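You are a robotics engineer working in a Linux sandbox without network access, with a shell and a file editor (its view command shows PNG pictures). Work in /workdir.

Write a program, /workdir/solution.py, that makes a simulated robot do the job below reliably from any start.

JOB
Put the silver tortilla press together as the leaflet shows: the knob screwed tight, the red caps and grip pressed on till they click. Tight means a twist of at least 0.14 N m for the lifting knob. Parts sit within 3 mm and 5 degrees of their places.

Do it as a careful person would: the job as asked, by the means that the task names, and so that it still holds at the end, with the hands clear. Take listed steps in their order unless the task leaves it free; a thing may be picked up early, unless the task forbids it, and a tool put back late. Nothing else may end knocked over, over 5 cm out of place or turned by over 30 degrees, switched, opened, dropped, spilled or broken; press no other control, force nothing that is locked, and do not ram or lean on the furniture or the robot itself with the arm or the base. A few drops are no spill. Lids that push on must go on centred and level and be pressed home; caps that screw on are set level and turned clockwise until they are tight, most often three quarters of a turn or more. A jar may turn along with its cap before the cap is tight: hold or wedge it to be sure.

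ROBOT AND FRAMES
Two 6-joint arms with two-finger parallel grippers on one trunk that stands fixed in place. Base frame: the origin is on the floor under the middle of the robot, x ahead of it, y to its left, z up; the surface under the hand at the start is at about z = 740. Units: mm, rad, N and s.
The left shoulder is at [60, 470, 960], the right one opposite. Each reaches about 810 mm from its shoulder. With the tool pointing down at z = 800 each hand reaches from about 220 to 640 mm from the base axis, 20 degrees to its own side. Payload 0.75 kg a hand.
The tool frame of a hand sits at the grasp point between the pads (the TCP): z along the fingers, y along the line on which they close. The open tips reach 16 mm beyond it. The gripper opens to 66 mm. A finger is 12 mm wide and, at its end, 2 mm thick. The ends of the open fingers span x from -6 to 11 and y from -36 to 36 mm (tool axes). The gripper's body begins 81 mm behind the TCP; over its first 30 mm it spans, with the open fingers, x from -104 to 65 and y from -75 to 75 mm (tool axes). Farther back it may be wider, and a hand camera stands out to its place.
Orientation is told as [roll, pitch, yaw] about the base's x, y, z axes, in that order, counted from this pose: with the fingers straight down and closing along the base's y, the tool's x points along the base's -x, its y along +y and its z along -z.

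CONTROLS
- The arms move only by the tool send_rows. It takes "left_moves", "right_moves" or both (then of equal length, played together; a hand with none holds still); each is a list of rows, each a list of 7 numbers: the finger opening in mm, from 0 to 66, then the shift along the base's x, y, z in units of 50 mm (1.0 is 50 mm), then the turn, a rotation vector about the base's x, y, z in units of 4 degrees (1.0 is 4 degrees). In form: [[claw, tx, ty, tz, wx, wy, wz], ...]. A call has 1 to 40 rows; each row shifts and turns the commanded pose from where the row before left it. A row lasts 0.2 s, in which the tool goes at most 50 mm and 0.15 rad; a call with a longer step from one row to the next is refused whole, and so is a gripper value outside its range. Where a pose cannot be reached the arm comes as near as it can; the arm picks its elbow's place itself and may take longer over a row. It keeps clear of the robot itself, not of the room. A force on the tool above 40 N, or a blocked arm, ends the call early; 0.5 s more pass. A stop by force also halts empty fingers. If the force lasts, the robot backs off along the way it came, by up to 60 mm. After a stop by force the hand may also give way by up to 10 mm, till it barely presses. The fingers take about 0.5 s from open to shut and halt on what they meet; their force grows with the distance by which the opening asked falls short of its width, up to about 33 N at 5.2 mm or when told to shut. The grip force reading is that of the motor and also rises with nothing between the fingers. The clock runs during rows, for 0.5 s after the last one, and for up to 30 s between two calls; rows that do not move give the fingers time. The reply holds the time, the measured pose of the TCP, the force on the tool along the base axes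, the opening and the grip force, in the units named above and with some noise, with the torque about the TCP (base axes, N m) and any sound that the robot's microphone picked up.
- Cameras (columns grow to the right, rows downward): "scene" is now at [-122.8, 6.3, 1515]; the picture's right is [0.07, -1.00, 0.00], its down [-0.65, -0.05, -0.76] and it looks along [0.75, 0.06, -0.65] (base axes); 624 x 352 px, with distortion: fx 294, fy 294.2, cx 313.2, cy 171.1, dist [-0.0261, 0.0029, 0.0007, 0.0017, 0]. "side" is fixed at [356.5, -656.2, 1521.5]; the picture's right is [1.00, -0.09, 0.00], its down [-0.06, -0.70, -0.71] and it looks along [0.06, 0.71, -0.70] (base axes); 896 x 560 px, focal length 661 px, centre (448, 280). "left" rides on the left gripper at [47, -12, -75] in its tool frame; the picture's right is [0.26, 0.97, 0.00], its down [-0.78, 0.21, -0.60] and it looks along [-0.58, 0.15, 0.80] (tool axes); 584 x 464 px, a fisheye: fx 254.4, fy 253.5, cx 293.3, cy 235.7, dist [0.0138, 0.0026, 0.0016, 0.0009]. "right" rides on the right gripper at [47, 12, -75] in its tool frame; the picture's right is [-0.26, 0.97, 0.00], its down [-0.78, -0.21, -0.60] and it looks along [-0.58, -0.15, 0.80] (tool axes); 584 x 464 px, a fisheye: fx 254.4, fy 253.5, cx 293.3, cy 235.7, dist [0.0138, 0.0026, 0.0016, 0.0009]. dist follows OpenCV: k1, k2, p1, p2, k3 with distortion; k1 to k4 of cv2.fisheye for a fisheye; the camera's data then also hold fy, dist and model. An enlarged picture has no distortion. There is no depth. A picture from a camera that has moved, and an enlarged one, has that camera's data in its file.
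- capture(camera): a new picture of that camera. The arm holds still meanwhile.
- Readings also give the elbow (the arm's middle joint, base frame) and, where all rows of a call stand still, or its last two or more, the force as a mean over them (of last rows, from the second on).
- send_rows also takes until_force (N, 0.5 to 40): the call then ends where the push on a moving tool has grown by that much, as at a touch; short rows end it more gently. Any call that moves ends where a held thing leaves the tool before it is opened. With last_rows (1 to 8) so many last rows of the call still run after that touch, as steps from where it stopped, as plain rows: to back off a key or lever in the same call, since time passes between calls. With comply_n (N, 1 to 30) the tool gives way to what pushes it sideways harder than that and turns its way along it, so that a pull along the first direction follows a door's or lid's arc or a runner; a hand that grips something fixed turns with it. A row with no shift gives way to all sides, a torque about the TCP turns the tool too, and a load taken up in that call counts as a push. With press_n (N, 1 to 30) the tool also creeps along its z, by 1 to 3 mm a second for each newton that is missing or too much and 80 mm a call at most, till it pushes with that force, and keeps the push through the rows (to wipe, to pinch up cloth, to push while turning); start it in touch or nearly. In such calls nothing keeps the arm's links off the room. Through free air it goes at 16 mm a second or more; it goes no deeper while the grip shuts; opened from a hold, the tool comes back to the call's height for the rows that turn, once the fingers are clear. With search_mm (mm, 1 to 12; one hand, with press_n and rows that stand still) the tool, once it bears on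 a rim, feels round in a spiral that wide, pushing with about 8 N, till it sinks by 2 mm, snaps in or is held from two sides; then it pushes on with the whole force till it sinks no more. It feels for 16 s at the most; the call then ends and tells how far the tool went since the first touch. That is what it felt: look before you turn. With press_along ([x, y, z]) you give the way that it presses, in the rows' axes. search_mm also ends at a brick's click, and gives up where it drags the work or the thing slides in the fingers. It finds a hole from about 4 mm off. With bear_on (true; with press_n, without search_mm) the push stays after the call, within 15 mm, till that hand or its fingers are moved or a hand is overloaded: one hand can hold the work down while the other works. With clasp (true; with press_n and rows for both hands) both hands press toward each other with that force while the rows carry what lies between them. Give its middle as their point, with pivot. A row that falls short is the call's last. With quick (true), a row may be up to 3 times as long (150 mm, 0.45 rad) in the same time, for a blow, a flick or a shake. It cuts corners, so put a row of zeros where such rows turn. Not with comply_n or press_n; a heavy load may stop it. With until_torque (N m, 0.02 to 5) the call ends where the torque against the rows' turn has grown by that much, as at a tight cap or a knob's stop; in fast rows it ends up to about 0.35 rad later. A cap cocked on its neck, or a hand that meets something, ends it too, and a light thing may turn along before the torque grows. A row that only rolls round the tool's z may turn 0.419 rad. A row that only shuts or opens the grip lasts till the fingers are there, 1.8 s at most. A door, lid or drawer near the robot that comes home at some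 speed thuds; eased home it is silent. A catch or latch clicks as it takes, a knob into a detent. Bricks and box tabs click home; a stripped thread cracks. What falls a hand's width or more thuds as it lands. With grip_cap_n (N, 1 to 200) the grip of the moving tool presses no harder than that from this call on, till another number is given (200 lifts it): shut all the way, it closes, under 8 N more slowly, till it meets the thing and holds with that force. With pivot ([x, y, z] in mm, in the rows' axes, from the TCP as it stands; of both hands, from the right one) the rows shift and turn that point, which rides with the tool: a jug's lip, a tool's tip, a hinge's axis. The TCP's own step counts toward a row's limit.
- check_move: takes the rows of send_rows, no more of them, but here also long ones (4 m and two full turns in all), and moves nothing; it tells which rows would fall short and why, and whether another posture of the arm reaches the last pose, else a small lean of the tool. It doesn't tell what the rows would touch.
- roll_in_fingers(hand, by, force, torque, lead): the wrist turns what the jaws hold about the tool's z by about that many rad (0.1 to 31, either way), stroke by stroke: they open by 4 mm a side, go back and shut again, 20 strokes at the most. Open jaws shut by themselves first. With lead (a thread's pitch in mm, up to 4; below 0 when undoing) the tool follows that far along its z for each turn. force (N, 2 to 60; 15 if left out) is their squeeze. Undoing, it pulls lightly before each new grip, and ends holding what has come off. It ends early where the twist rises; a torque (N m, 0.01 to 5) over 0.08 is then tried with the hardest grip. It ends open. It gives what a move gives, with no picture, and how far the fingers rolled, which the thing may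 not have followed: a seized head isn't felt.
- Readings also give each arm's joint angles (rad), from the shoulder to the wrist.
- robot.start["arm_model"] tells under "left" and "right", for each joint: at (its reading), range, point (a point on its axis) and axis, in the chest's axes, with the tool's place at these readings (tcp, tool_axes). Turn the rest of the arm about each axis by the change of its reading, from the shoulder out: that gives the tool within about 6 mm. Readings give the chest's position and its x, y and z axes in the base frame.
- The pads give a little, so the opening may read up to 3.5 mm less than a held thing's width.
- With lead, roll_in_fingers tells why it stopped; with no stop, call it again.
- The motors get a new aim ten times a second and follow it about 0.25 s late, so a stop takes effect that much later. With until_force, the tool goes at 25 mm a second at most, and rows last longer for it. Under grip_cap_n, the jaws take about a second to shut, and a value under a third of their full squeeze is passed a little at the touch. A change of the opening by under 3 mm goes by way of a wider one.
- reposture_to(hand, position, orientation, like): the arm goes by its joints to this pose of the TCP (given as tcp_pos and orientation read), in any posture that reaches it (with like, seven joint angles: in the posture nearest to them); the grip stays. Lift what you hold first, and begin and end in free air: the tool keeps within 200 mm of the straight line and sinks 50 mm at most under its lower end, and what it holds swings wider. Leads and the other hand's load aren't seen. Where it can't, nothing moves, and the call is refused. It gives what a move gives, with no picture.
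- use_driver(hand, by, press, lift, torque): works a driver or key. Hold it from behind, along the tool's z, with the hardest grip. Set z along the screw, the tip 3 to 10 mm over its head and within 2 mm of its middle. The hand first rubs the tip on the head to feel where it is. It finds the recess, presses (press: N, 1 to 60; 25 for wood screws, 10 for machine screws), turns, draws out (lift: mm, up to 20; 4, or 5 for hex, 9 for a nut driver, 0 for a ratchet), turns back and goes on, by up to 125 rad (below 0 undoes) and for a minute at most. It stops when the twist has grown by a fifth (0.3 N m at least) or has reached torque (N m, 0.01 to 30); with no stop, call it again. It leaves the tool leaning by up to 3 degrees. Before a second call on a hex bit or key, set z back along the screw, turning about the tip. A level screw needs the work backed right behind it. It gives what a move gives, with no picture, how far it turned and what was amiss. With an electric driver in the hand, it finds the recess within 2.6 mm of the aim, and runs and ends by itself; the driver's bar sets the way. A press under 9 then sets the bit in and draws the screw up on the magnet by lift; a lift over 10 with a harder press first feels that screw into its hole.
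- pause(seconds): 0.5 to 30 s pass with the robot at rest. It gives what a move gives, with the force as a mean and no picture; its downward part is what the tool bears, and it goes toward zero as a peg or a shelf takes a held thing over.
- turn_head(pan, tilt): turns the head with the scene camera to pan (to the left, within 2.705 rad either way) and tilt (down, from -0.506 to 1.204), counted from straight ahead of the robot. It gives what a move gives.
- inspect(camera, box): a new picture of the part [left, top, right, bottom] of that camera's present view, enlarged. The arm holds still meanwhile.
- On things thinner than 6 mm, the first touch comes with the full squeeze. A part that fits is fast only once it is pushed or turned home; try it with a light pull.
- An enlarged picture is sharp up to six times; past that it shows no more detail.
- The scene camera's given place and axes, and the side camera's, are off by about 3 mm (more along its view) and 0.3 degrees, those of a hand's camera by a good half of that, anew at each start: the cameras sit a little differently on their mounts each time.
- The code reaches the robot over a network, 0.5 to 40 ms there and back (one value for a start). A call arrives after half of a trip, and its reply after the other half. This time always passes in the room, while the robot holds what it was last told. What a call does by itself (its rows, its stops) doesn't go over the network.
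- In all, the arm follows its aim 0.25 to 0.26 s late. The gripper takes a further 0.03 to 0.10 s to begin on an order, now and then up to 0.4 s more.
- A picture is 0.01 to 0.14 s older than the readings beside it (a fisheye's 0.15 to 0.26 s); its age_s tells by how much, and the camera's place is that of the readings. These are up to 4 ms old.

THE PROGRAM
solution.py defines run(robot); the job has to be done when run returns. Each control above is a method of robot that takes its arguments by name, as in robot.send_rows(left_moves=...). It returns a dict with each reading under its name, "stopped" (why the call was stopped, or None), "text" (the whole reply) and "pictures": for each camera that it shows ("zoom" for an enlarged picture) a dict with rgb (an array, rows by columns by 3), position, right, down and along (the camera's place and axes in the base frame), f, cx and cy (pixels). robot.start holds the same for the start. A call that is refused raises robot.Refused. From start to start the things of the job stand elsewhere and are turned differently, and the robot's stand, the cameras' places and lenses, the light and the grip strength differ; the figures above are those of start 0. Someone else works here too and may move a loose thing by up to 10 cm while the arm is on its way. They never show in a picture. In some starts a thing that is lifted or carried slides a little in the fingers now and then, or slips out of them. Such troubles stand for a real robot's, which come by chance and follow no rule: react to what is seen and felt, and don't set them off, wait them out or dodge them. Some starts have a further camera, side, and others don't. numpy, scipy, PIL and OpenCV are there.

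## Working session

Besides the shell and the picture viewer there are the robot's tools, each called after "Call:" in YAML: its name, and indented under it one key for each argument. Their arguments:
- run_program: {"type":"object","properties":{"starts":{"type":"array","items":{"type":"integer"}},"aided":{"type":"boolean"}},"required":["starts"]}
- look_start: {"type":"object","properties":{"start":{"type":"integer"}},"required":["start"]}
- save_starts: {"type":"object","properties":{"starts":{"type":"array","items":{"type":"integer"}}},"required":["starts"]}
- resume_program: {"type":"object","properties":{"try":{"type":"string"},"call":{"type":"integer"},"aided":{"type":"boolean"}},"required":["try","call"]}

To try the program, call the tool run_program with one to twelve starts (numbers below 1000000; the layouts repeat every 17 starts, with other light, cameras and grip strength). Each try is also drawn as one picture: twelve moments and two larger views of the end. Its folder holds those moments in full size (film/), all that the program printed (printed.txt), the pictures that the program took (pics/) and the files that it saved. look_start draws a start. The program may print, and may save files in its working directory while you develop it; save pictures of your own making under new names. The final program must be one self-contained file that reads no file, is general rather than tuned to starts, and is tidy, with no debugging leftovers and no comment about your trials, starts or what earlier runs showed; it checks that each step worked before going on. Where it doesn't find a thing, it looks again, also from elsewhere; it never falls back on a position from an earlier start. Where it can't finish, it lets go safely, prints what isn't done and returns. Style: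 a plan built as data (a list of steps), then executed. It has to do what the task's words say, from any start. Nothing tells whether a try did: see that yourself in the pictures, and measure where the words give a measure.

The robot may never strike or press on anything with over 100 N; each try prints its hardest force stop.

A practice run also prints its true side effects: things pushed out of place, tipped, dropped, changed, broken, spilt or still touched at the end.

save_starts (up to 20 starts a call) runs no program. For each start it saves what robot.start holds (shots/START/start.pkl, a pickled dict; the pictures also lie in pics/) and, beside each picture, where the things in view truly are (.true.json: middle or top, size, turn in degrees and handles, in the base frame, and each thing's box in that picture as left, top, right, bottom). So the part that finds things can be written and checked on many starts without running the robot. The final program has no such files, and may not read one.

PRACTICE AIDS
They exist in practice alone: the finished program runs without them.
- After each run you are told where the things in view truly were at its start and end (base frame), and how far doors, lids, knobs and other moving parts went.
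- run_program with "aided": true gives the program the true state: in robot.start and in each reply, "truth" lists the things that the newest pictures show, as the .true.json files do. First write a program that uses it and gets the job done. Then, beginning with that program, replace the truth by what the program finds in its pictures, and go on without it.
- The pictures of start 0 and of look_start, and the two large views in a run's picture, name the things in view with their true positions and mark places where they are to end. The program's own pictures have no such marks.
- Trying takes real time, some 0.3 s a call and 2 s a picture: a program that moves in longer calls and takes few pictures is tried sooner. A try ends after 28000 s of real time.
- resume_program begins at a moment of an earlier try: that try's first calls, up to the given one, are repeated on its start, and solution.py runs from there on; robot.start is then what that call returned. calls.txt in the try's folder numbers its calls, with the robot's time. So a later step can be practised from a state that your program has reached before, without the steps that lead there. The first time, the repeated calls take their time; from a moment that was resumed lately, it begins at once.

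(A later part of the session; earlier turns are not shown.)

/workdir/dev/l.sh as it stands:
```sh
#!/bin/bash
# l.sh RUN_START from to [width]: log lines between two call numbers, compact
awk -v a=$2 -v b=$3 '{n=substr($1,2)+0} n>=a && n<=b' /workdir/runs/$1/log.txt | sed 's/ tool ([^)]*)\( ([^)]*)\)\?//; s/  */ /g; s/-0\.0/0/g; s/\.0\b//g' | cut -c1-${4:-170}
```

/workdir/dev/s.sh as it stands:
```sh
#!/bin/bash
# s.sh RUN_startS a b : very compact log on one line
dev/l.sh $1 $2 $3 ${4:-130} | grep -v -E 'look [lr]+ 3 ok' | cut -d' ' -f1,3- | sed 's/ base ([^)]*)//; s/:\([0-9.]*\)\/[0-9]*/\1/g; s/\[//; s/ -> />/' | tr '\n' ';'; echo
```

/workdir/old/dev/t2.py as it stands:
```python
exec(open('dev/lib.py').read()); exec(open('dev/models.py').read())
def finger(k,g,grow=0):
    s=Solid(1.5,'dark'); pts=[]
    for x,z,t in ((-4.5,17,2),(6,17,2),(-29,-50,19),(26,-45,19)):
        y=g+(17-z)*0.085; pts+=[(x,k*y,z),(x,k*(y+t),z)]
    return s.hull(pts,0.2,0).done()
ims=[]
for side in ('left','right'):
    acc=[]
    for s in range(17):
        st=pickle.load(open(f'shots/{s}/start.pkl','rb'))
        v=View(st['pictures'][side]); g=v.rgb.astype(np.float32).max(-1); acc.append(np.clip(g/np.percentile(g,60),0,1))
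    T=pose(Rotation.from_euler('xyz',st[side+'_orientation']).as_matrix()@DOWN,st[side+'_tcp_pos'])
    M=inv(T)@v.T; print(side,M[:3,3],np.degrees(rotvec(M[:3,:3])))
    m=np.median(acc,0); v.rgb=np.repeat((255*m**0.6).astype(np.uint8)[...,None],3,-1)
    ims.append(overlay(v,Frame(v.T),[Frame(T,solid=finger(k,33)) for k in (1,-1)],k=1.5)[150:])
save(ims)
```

```bash
cd /workdir && cat src/k_parts.py src/k_kinds.py
```

```text
TABLE, BOARD_TOP = 740.0, 752.0
FORK, HINGE_Z, PIVOT_Z, DISC_Z = 110.0, 44.0, 80.0, 26.0
STUD = vec(-47.1, -35.1, 11.2)


def turn(degrees):
    return pose(rot(Z * np.radians(degrees)))


def base_solid():
    """Origin under the middle of the disc; the low fork lies along +y, the tall one along -y."""
    s = Solid(3.0).rod((0, 0, 0), Z, (16.5, DISC_Z), 86, 0.3)
    for end, height, gap in ((1, HINGE_Z, 16.3), (-1, PIVOT_Z, 8.3)):
        ear = (end * (FORK - 13), end * (FORK + 13))
        s.box((-24.2, 24.2), (end * 70, end * (FORK - 11)), (12, 24), 1.1, 0.3)
        s.box((-24.2, 24.2), ear, (12, height - 11), 1.1, 0.5)
        for k in (-1, 1):
            s.box((k * gap, k * 24.2), ear, (height - 14, height), 1.1, 0.5)
            s.rod((0, end * FORK, height), X, sorted((k * gap, k * 24.2)), 13, 1.1, 0.6)
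            s.ring(vec(k * 24.2, end * FORK, height), k * X, 5.8).ring(vec(k * gap, end * FORK, height), -k * X, 5.8)
            lug = [(80.6, 25), (80.6, 27.7), (83.6, 30.7), (85.6, 30.7), (85.6, 25)]
            s.prism((-12, 12), lug, 0.3, 0.4, turn(90 - 90 * end + 50 * k))
            s.turned((k * 56, end * 56, 0), Z, [(0, 9, 0.3, 1), (3, 9, 0, 1), (16.5, 8, 0, 0)])
    return s.done()


def lower_solid():
    """Origin under the middle of the disc; the tabs stand on the x axis."""
    s = Solid(3.0).rod((0, 0, 0), Z, (0, 5), 80, 0.4, 0.6)
    for k in (-1, 1):
        s.box((k * 70, k * 103.1), (-14, 14), (0, 5), 0.5, 0.4)
        s.box((k * 91, k * 103.1), (-14, 14), (4, 27.7), 2.4, 0.4)
    return s.done()


def upper_solid():
    """Origin under the middle of the disc; the rib runs along y to the knuckle."""
    s = Solid(3.0).turned((0, 0, 0), Z, [(0, 80, 0.8, 0.5), (6.6, 80, 2.3, 0.4)])
    s.prism((-5.8, 5.8), [(-74.1, 5.6), (-74.1, 30), (-65.5, 40), (35, 40), (71.7, 14), (71.7, 5.6)], 1, 0.6)
    s.box((-16.1, 16.1), (71, 105.4), (4.7, 15.2), 1.2, 0.5).rod((0, 110.4, 11.7), X, (-16, 16), 10.9, 0.5, 0.7)
    for k in (-1, 1):
        s.ring(vec(k * 16, 110.4, 11.7), k * X, 5.8)
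    s.rod(STUD * (1, 1, 0), Z, (5.6, STUD[2]), 11, 0.2, 1)
    return s.turned(STUD, Z, [(-1, 3, 0, 0), (10.9, 3, 0, 0.5), (11.9, 2, 0, 0.5)]).done()


def lever_solid():
    """Origin in the eye, whose hole runs along x; the bar runs along y to the tang."""
    s = Solid(6.0).box((-6.9, 6.9), (7, 164.5), (-6.9, 6.9), 1.0, 0.5)
    s.step = 3.0
    s.turned((0, 0, 0), Y, [(163.5, 5.5, 0, 0), (198.5, 5.5, 0, 0.5), (200, 4, 0, 0.5)])
    s.step = 1.2
    for k in (-1, 1):
        s.ring(vec(k * 8, 0, 0), k * X, 5.8).crease(vec(-5.5, 8.5, k * 6.9), vec(5.5, 8.5, k * 6.9), unit((0, 0.4, k)))
    return s.rod((0, 0, 0), X, (-8, 8), 10.9, 0.5, 0.7).done()


def pin_solid():
    """This and the other round parts have their origin at the end that goes on first, and z towards the other end."""
    s = Solid(1.6).turned((0, 0, 0), Z, [(0, 2.8, 0, 0.3), (1.5, 4, 0, 0.3), (61, 4, 0, 0)])
    return s.rod((0, 0, 0), Z, (60, 80), 10.9, 0.6, 0.2).done()


def cap_solid():
    return Solid(1.6, 'red').turned((0, 0, 0), Z, [(0, 10.9, 0.8, 0), (18, 10.9, 1.75, 0)]).done()


def grip_solid():
    return Solid(2.0, 'red').turned((0, 0, 0), Z, [(0, 11.75, 0.8, 0), (78, 12.25, 6, 0)]).done()


def knob_solid():
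    s = Solid(1.6, 'dark').rod((0, 0, 0), Z, (0, 16), 9, 0.5, 0)
    return s.turned((0, 0, 0), Z, [(15, 14.8, 1, 0), (27, 14.8, 2.7, 0)]).done()


def finger_solid(k):
    """The space that one finger of the shut hand hides, in the tool's frame."""
    corners = ((-6.5, 19, 4), (8, 19, 4), (-31, -50, 21), (27, -45, 21))
    s = Solid(20.0).hull([(x, k * ((17 - z) * 0.085 + y), z) for x, z, thick in corners for y in (-1.2, thick)])
    return s.box((-36, 30), (k * 4, k * 32), (-75, -48)).done()


def palm_solid():
    s = Solid(50.0).box((-26, 34), (-77, 77), (-104, -79)).box((-112, -20), (-25, 25), (-148, -97))
    return s.rod((0, 0, 0), Z, (-235, -100), 38).done()


def block(xs, ys, zs):
    return Solid(300.0).box(xs, ys, zs).done()
PINCH = vec(0.7, 0, 11)


class Grasp:
    """The tool's pose on a part, with the pads pinching it at a point where it is so wide; a shallow one has a cost."""

    def __init__(self, point, approach, closing, width, slant, cost=0):
        R = tool_frame(approach, closing)
        self.T, self.width, self.slant, self.cost = pose(R, point - R @ PINCH), width, slant, cost


def lean(degrees, toward):
    return np.sin(np.radians(degrees)) * toward - np.cos(np.radians(degrees)) * Z


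def flat_grasps(point, closing, width, slants, roll=0):
    """Pinches of two upright faces, the hand either way round."""
    R = rot(np.cross(Z, closing) * np.radians(roll))
    return [Grasp(point, R @ lean(a, np.cross(Z, closing)), k * R @ closing, width, a) for a in slants for k in (1, -1)]


def round_grasps(height, width, slants, cost=0):
    """Pinches of a round part; at slant 0 the fingers point along it, to the end that goes on first."""
    return [Grasp(height * Z, lean(a, X), Y, width, a, cost) for a in slants]


class Kind:
    """A sort of part: its shape, its weight, the score of a sure sighting, the tilts at which it rests, the turns
    that leave it the same, its grasps, further grasps that only serve to slide it, and the piece of it that has a tone."""

    def __init__(self, name, solid, weight, score, tilts, turns, grasps, hauls=(), patch=None):
        self.name, self.solid, self.weight, self.score, self.tilts = name, solid, weight, score, tilts
        self.turns, self.grasps, self.hauls, self.patch = np.array(turns), grasps, hauls, patch or solid
        self.points = solid.edges[::len(solid.edges) // 90 + 1, :3]
        self.round = len(turns) > 2

    def stands(self, step, tilts=None):
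        """Its resting poses about the origin, a step in degrees apart."""
        found = []
        for tilt in self.tilts if tilts is None else tilts:
            for yaw in [0] if self.round and tilt % 180 == 0 else np.arange(0, 360, step):
                R = rot(Z * np.radians(yaw)) @ rot(X * np.radians(tilt))
                x, y, _ = R @ self.solid.centre
                found.append(pose(R, (-x, -y, -(self.solid.edges[:, :3] @ R[2]).min())))
        return found


def both_ways(*angles):
    return [k * a for a in angles for k in ((1, -1) if a else (1,))]


LEANS, SLANTS = both_ways(0, 15, 30, 40, 50, 58), both_ways(0, 20, 40, 48, 60, 75, 90, 115, 135, 150, 180)
SAME, ROUND = [turn(0)], [turn(a) for a in range(0, 360, 15)]
BASE = Kind('base', base_solid(), 16, 0.48, (0,), SAME, [],
            flat_grasps(vec(0, -FORK, 56), X, 48.4, LEANS) + flat_grasps(vec(0, FORK, 38), X, 48.4, LEANS))
LOWER = Kind('lower plate', lower_solid(), 1.2, 0.72, (0,), [turn(0), turn(180)], flat_grasps(vec(97, 0, 15), X, 12.1, LEANS))
UPPER = Kind('upper plate', upper_solid(), 6.4, 0.62, (0,), SAME, flat_grasps(vec(0, 12, 22), X, 11.6, LEANS),
             [g for roll in (0, 14, -14) for point, width in ((vec(0, 12, 27), 11.6), (vec(0, -58, 26), 11.6), (vec(0, 110, 13), 32))
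              for g in flat_grasps(point, X, width, LEANS[3:], roll)])
LEVER = Kind('lever', lever_solid(), 0.9, 0.62, (-1.4,), [turn(0), pose(rot(Y * np.pi))],
             flat_grasps(vec(0, 35, -1), X, 13.8, LEANS)[1::2], flat_grasps(vec(0, 135, -1), X, 13.8, LEANS))
PIN = Kind('pin', pin_solid(), 0.3, 0.54, (83.3,), ROUND, round_grasps(71, 21.8, SLANTS[:-6]),
           patch=Solid(1.6, 'dark').rod((0, 0, 0), Z, (60, 80), 10.9).done())
CAP = Kind('cap', cap_solid(), 0.1, 0.66, (0, 90, 180), ROUND,
           round_grasps(11, 21.8, SLANTS[:-8]) + round_grasps(7, 21.8, SLANTS[-6:-1]) + round_grasps(17.5, 21.8, both_ways(45, 55), 6))
GRIP = Kind('grip', grip_solid(), 0.3, 0.75, (0, 90), ROUND, round_grasps(50, 24, SLANTS[:-6]))
KNOB = Kind('knob', knob_solid(), 0.2, 0.58, (0, 69.5, 90, 180), ROUND,
            round_grasps(22.5, 29.6, SLANTS[:-6]) + round_grasps(17, 29.6, SLANTS[-6:-2]))
FEET = np.array([(x, y, 0.0) for x in (-56, 56) for y in (-56, 56)])
BOARD = Solid(12.0).box((-165, 165), (-390, 390), (TABLE, BOARD_TOP), 1.0, 0.3).done()
```

```bash
cd /workdir && for s in 0 2 3 5 6 10 12; do echo "== $s"; grep -B3 'TROUBLE the lever' runs/043_start$s/log.txt | sed 's/ tool ([^)]*)\( ([^)]*)\)\?//; s/  */ /g; s/-0\.0/0/g; s/\.0\b//g' | grep -v '^--' | cut -c1-175 | head -8; done
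```

```text
== 0
[982 1294/2675] look r 15 ok base:0.49/137 upper:0.55/131 lower:0.55/17 lever:0.54/28 pin:0.00/0 pin:0.13/2 grip:0.00/98 knob:0.86/47 cap:0.00/0 cap:0.55/30 (1.1 0.5 -2.6) 
[988 1301/2683] pinched w13.2 off (-0.5 0.5 -2.2 0.3 0 0)
[992 1307/2701] look rl 32 FAIL base:0.53/211 upper:0.66/208 lower:0.56/65 lever:0.37/62 pin:0.72/48 pin:0.00/0 grip:0.00/48 knob:0.89/86 cap:0.00/0 cap:0.19/2 (0 0 0) (0 0 0)
[992 1307/2701] TROUBLE the lever is not where it should be @ check centre look look
[1023 1357/2777] look rl 3 FAIL base:0.51/213 upper:0.64/203 lower:0.56/64 lever:0.34/62 pin:0.49/50 pin:0.00/0 grip:0.00/46 knob:0.90/85 cap:0.00/0 cap:0.05/1 (0 0 0) (0 0 0)
[1023 1357/2778] look rl 15 FAIL base:0.51/213 upper:0.65/202 lower:0.58/64 lever:0.34/62 pin:0.49/50 pin:0.00/0 grip:0.00/46 knob:0.90/86 cap:0.00/0 cap:0.10/1 (0 0 0) (0 0 0
[1023 1357/2780] look rl 32 FAIL base:0.51/212 upper:0.65/204 lower:0.56/64 lever:0.34/62 pin:0.49/50 pin:0.00/0 grip:0.00/46 knob:0.90/86 cap:0.00/0 cap:0.08/1 (0 0 0) (0 0 0
[1023 1357/2780] TROUBLE the lever is not where it should be @ check centre set_down look look
== 2
[978 1359/2750] over; misfits upper(2.9 1.7) lower(1.2 0.3) lever(4.6 2.3) pin(0.6 1.2) knob(0.4 0.1) cap(1.1 0)
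[979 1364/2754] take right lever (246,-52,811 y-88 t5) s0 c0.4
[986 1371/2762] look r 32 FAIL base:0.51/130 upper:0.58/154 lower:0.28/17 lever:0.26/52 pin:0.00/2 knob:0.81/52 cap:0.51/56 (0 0 0) 
[986 1371/2762] TROUBLE the lever is not where it should be @ lay centre regrasp take look
== 3
[1028 1404/2887] over; misfits upper(0.9 0.1) lower(1.4 1) lever(3.6 2.3) pin(0.8 1.2) pin(1.3 1.3) grip(2.8 0.1) knob(1.1 0.1) cap(0.8 0) cap(1.7 0)
[1029 1410/2892] take right lever (489,-54,820 y88 t0) s0 c0.4
[1032 1413/2897] look r 32 FAIL base:0.52/215 upper:0.53/187 lower:0.54/64 lever:0.33/117 pin:0.76/47 pin:0.89/42 grip:0.11/80 knob:0.76/30 cap:0.74/25 cap:0.00/0 (0 0 0) 
[1032 1413/2897] TROUBLE the lever is not where it should be @ check centre regrasp take look
== 5
[799 1034/2235] look r 3 FAIL base:0.66/106 upper:0.69/147 lower:0.55/17 lever:0.34/66 pin:0.68/26 knob:0.83/58 cap:0.00/0 (0 0 0) 
[799 1034/2236] look r 15 FAIL base:0.67/106 upper:0.70/144 lower:0.55/17 lever:0.33/68 pin:0.65/27 knob:0.83/58 cap:0.00/0 (0 0 0) 
[799 1034/2237] look r 32 FAIL base:0.67/105 upper:0.70/144 lower:0.55/17 lever:0.32/68 pin:0.65/27 knob:0.83/58 cap:0.00/0 (0 0 0) 
[799 1034/2237] TROUBLE the lever is not where it should be @ lay centre regrasp take look
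[812 1052/2266] over; misfits upper(1.9 0.8) lower(1.2 0.1) lever(9.1 5.1) pin(1.5 1.5) knob(0.4 0.1) cap(1.8 0)
[813 1058/2270] take right lever (251,-28,815 y-89 t7) s0 c0.6
[816 1061/2275] look r 32 FAIL base:0.58/177 upper:0.61/218 lower:0.61/26 lever:0.16/40 pin:0.58/30 knob:0.86/39 cap:0.36/2 (0 0 0) 
[816 1061/2275] TROUBLE the lever is not where it should be @ lay centre regrasp take look
== 6
[699 1008/2160] pinched w13.4 off (0.5 0.9 -0.1 0.1 -0.2 0.1)
[702 1011/2166] look r 3 ok lever:0.59/105 (-0.3 0.2 0.5) slip(-0.3 0.7 0.3 -0.5 0.2 0.5)
[707 1019/2182] look rl 32 FAIL base:0.62/401 upper:0.51/243 lower:0.56/150 lever:0.34/263 pin:0.00/0 knob:0.50/76 cap:0.69/38 (0 0 0) (0 0 0) slip(-0.3 0.7 0.3 -0.5 0.2 0.5)
[707 1019/2182] TROUBLE the lever is not where it should be @ lay bring come_in look look
[749 1070/2258] look r 3 ok lever:0.39/107 (-1.7 0.3 0.5) slip(-1.5 -0.6 -2.2 -0.3 2.7 -0.9)
[756 1080/2275] look rl 32 ok base:0.65/419 upper:0.53/264 lower:0.68/144 lever:0.62/253 pin:0.00/0 knob:0.49/67 cap:0.71/23 (16.2 0.9 0.5) (0.5 8.6 -2.1) slip(14.5 0.8 0.6 -0
[756 1080/2275] error (6 -9.3 60.8) mid (8.1 -9.4 58) base (422,-56,746 y91 t5)
[756 1080/2275] TROUBLE the lever has slid too far in the fingers @ lay bring come_in
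== 10
[775 1126/2316] over; misfits upper(1.3 0.8) lower(1.1 1) lever(11.5 1.7) pin(1.3 0.9) knob(0.2 0) cap(0.4 0)
[776 1132/2321] take right lever (249,-53,818 y-92 t5) s0 c0.4
[779 1135/2326] look r 32 FAIL base:0.51/165 upper:0.58/176 lower:0.63/60 lever:0.34/57 pin:0.00/2 knob:0.83/42 cap:0.57/31 (0 0 0) 
[779 1135/2326] TROUBLE the lever is not where it should be @ lay centre regrasp take look
[791 1150/2352] over; misfits upper(1.3 0.8) lower(1.1 1) lever(11.8 1.7) pin(1.3 0.6) knob(0.2 0.1) cap(2.3 0)
[792 1156/2356] take right lever (250,-53,817 y-94 t7) s0 c0.3
[795 1160/2362] look r 32 FAIL base:0.56/133 upper:0.56/214 lower:0.62/65 lever:0.22/43 pin:0.00/0 knob:0.86/37 cap:0.61/22 (0 0 0) 
[795 1160/2362] TROUBLE the lever is not where it should be @ lay centre regrasp take look
== 12
[710 985/2125] over; misfits upper(1.3 0.8) lower(1.2 0.7) lever(4.6 2) pin(1.6 0.2) knob(0.3 0.1) cap(2.1 0.1)
[711 990/2129] take right lever (259,-30,815 y-94 t6) s0 c0.3
[714 994/2136] look r 32 FAIL base:0.49/175 upper:0.53/187 lower:0.29/19 lever:0.26/60 pin:0.12/1 knob:0.82/60 cap:0.54/26 (0 0 0) 
[714 994/2136] TROUBLE the lever is not where it should be @ lay centre regrasp take look
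[727 1010/2163] over; misfits upper(1.4 0.7) lower(1 0.7) lever(4.2 1.6) pin(1.4 0.6) knob(0.3 0.1) cap(2.2 0)
[728 1016/2168] take right lever (260,-27,815 y-97 t7) s0 c0.3
[731 1019/2174] look r 32 FAIL base:0.52/153 upper:0.48/166 lower:0.34/19 lever:0.23/46 pin:0.00/0 knob:0.88/60 cap:0.62/40 (0 0 0) 
[731 1019/2174] TROUBLE the lever is not where it should be @ lay centre regrasp take look
```

```bash
cd /workdir && cat dev/ld.py /tmp/t2.py dev/mont.py
```

```text
"""helpers: load(run, call) -> job from a saved state"""
import sys,os
_argv=sys.argv; sys.argv=sys.argv[:1]
os.environ['OMP_NUM_THREADS']='1'
for m in 'geom cam solid fit kin arm parts kinds room hand find look plan haul job steps'.split():
    exec(compile(open(f'/workdir/src/k_{m}.py').read(),f'/workdir/src/k_{m}.py','exec'))
os.makedirs('/tmp/w',exist_ok=True); os.chdir('/tmp/w'); exec(open('/workdir/dev/hook.py').read()); sys.argv=_argv
def calls(run):
    f=open(f'/workdir/runs/{run}/calls.pk','rb'); out={}
    while True:
        try: n,*r=pickle.load(f); out[n]=r
        except EOFError: return out
def load(run,call): return load_state(None,pickle.load(open(f'/workdir/runs/{run}/st_{call}.pkl','rb'))[1])
import json
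def picture(run,name):
    d=json.load(open(f'/workdir/runs/{run}/pics/{name}.json')); d['rgb']=cv2.imread(f'/workdir/runs/{run}/pics/{name}.png')[...,::-1].copy(); return d
def draw_on(view,bodies,blockers=(),camera=None,k=1.0):
    im=cv2.resize(view.rgb[...,::-1],None,fx=k,fy=k)
    for b in bodies:
        for u,v in view.pixels(visible_edges(view,camera or Frame(view.T),b,list(blockers))[0])*k+(k-1)/2: cv2.circle(im,(int(u*4),int(v*4)),4,(0,255,0),-1,8,2)
    return im
def look_state(run,name):
    job,shots,hands,parts,span=load_state(None,open(f'/workdir/runs/{run}/{name}.pk','rb').read()); DEV['job']=job; out=[]
    for d,c in shots:
        v=object.__new__(View); v.__dict__.update(d); v.levels={}; out.append((v,c))
    return job,out,hands,parts,span
def crop_on(view,camera,bodies,blockers,point,half=60,k=5):
    im=draw_on(view,bodies,blockers,camera,k); u,v=(view.pixels(apply(inv(camera.world),point))*k).astype(int); h=half*k
    return cv2.copyMakeBorder(im,h,h,h,h,0)[v:v+2*h,u:u+2*h]
exec(open('/workdir/dev/ld.py').read())
ims=[]
_seek=seek; _track=track
def seek(view,camera,body,blockers,span,turns):
    m=_seek(view,camera,body,blockers,span,turns)
    if m is not None and body.kind in(LEVER,BASE): print('  seek',body.name,f'{m.body.score:.2f} {m.count:.0f}',six(inv(body.world)@m.body.world))
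    return m
def track(shots,bodies,blockers,*a):
    ms=_track(shots,bodies,blockers,*a)
    print([f'{m.body.name}{m.hits/m.count:.2f}/{m.count:.0f}' for m in ms if m.body.kind in (LEVER,BASE)],[fm(f.moved()*(1,1,1,57,57,57)) for f in [hands[1].tool]+parts[0].loose()])
    ims.append(np.hstack([draw_on(v,parts,bodies+blockers,c,1.5)[:520,170:720] for v,c in shots]))
for run,nm in (('042_start13','lk_739_32'),('042_start7','lk_546_32')):
    job,shots,hands,parts,span=look_state(run,nm); _align(shots,hands,parts,span)
cv2.imwrite('/workdir/pics/a.png',np.vstack(ims))
import cv2,sys,numpy as np
def mont(files,out,cols=2,w=896,label=True):
    ims=[]
    for f in files:
        i=cv2.imread(f) if isinstance(f,str) else f
        i=cv2.resize(i,(w,int(w*i.shape[0]/i.shape[1])),interpolation=cv2.INTER_AREA if i.shape[1]>w else cv2.INTER_CUBIC)
        if label and isinstance(f,str): cv2.putText(i,'/'.join(f.split('/')[-3:]).replace('pics/',''),(4,14),0,0.45,(0,255,255),1)
        ims.append(i)
    H=max(i.shape[0] for i in ims)
    ims=[np.pad(i,((0,H-i.shape[0]),(0,0),(0,0))) for i in ims]
    while len(ims)%cols: ims.append(ims[0]*0)
    cv2.imwrite(out,np.vstack([np.hstack(ims[k:k+cols]) for k in range(0,len(ims),cols)]))
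if __name__=='__main__':
    mont(sys.argv[3:],'/workdir/pics/a.png',int(sys.argv[1]),int(sys.argv[2]))
```

```bash
cd /workdir && dev/s.sh 043_start12 640 714 200; python3 dev/mont.py 3 640 runs/043_start12/ov/0714.jpg runs/043_start10/ov/0779.jpg runs/043_start2/ov/0986.jpg runs/043_start5/ov/0799.jpg runs/043_start3/ov/1032.jpg runs/043_start0/ov/0982.jpg
```

```text
644 look lr 32 ok base0.46 upper0.56 lower0.54 lever0.49 pin0.77 knob0.49 cap0.57 (2.7 -0.2 -4.9) (0.4 -0.1 -2) slip(2.1 0.3 -2.4 -0.1 0.4 0.3);644 error (0.1 -3 54.4) mid (0 -3.1 57.4);645 steer (4 0 35)>(3.5 1.3 35.1);648 error (3.8 4 34.4) mid (3 4 35.8);653 steer (4 0 29)>(2.9 0.6 29.3);654 push (4 0 20.5)>(3.1 -1.7 22.2);655 push (-6 0 16.5)>(-1.9 -3.6 20.2);656 push (-4 0 12)>(-1.3 -1.2 15);659 error (-0.6 -2 16.2) mid (-1.7 -2 15.2);660 push (0 0 6)>(0 -1.8 5.7);663 error (0.6 -2 6.4) mid (0.6 -2.1 3.2);669 push (0 0 -3)>(0.3 0.5 0);672 error (-1.1 -2 -4.5) mid (1 -2.5 4.3);673 push (0 0 3.5)>(-1.2 0.1 2.6);676 error (-0.4 -1.2 3.3) mid (-0.2 -1.2 4.6);679 push (0 0 -3)>(-0.5 1 0.7);682 error (-0.3 -0.9 2.6) mid (-1.5 -1 -1);683 push (0 0 3.5)>(0 -0.2 2.6);686 error (0.8 -0.7 6.3) mid (-0.7 -1 -0.1);692 push (0 0 -3)>(1 1.1 2.8);695 error (0.1 4.7 2.8) mid (1.9 4.7 1.3);696 push (0 0 3.5)>(-0.4 4.2 2.9);697 push (0 0 -3)>(-0.2 4.2 1.6);703 look lr 15 ok base0.44 upper0.39 lower0.56 lever0.30 pin0.60 knob0.56 cap0.57 (-0.4 -0.5 -0.3) ;703 left; misfits upper(1.7 1.2) lower(1.7 0.7) lever(16.6 0.9) pin(1.1 1.2) knob(1 0) cap(3.4 0);710 look lr 32 ok base0.46 upper0.59 lower0.62 lever0.37 pin0.67 knob0.62 cap0.79 (-1.6 4.6 2) ;710 over; misfits upper(1.3 0.8) lower(1.2 0.7) lever(4.6 2) pin(1.6 0.2) knob(0.3 0.1) cap(2.1 0.1);711 take right lever (259,-30,815 y-94 t6) s0 c0.3;714 look r 32 FAIL base0.49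 upper0.53 lower0.29 lever0.26 pin0.12 knob0.82 cap0.54 (0 0 0) ;714 TROUBLE the lever is not where it should be @ lay centre regrasp take look;
```

View /workdir/pics/a.png

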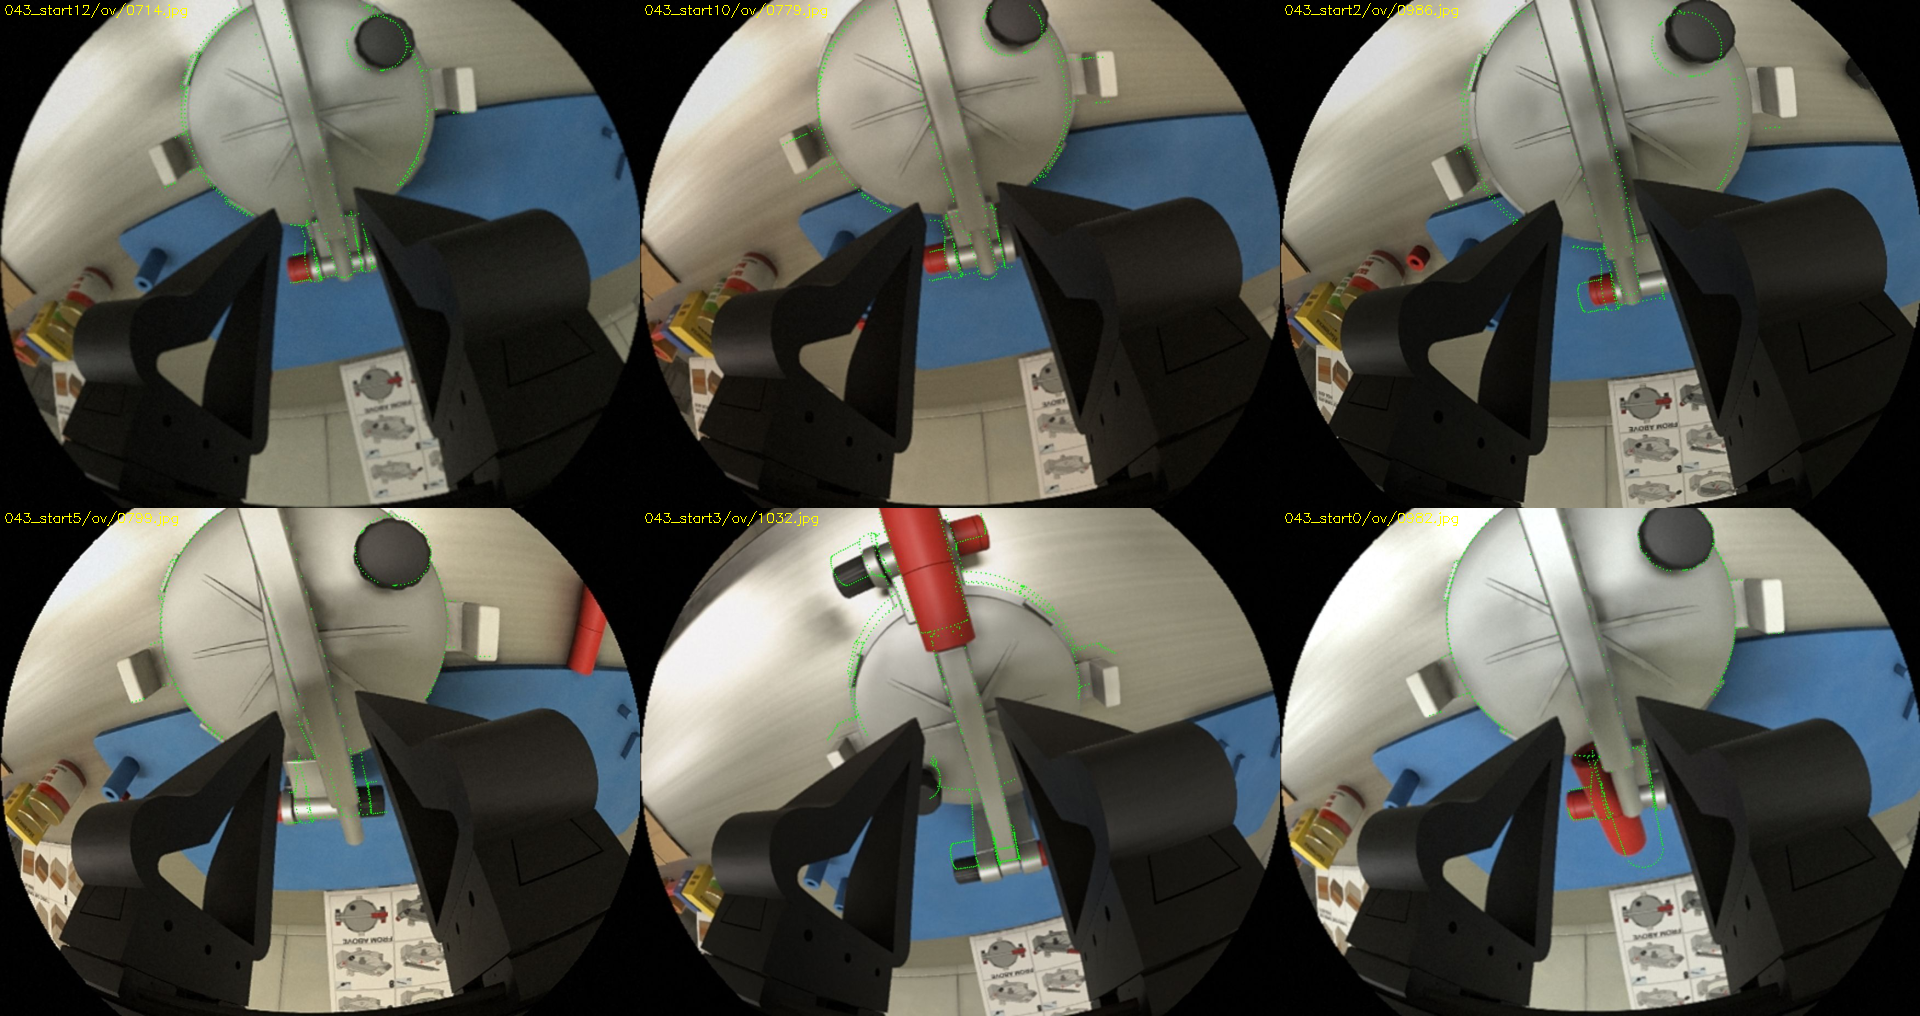

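```bash
cd /workdir && python3 dev/mont.py 1 1700 runs/043_start12/ov/0663.jpg runs/043_start12/ov/0695.jpg
```

```text
(no output)
```

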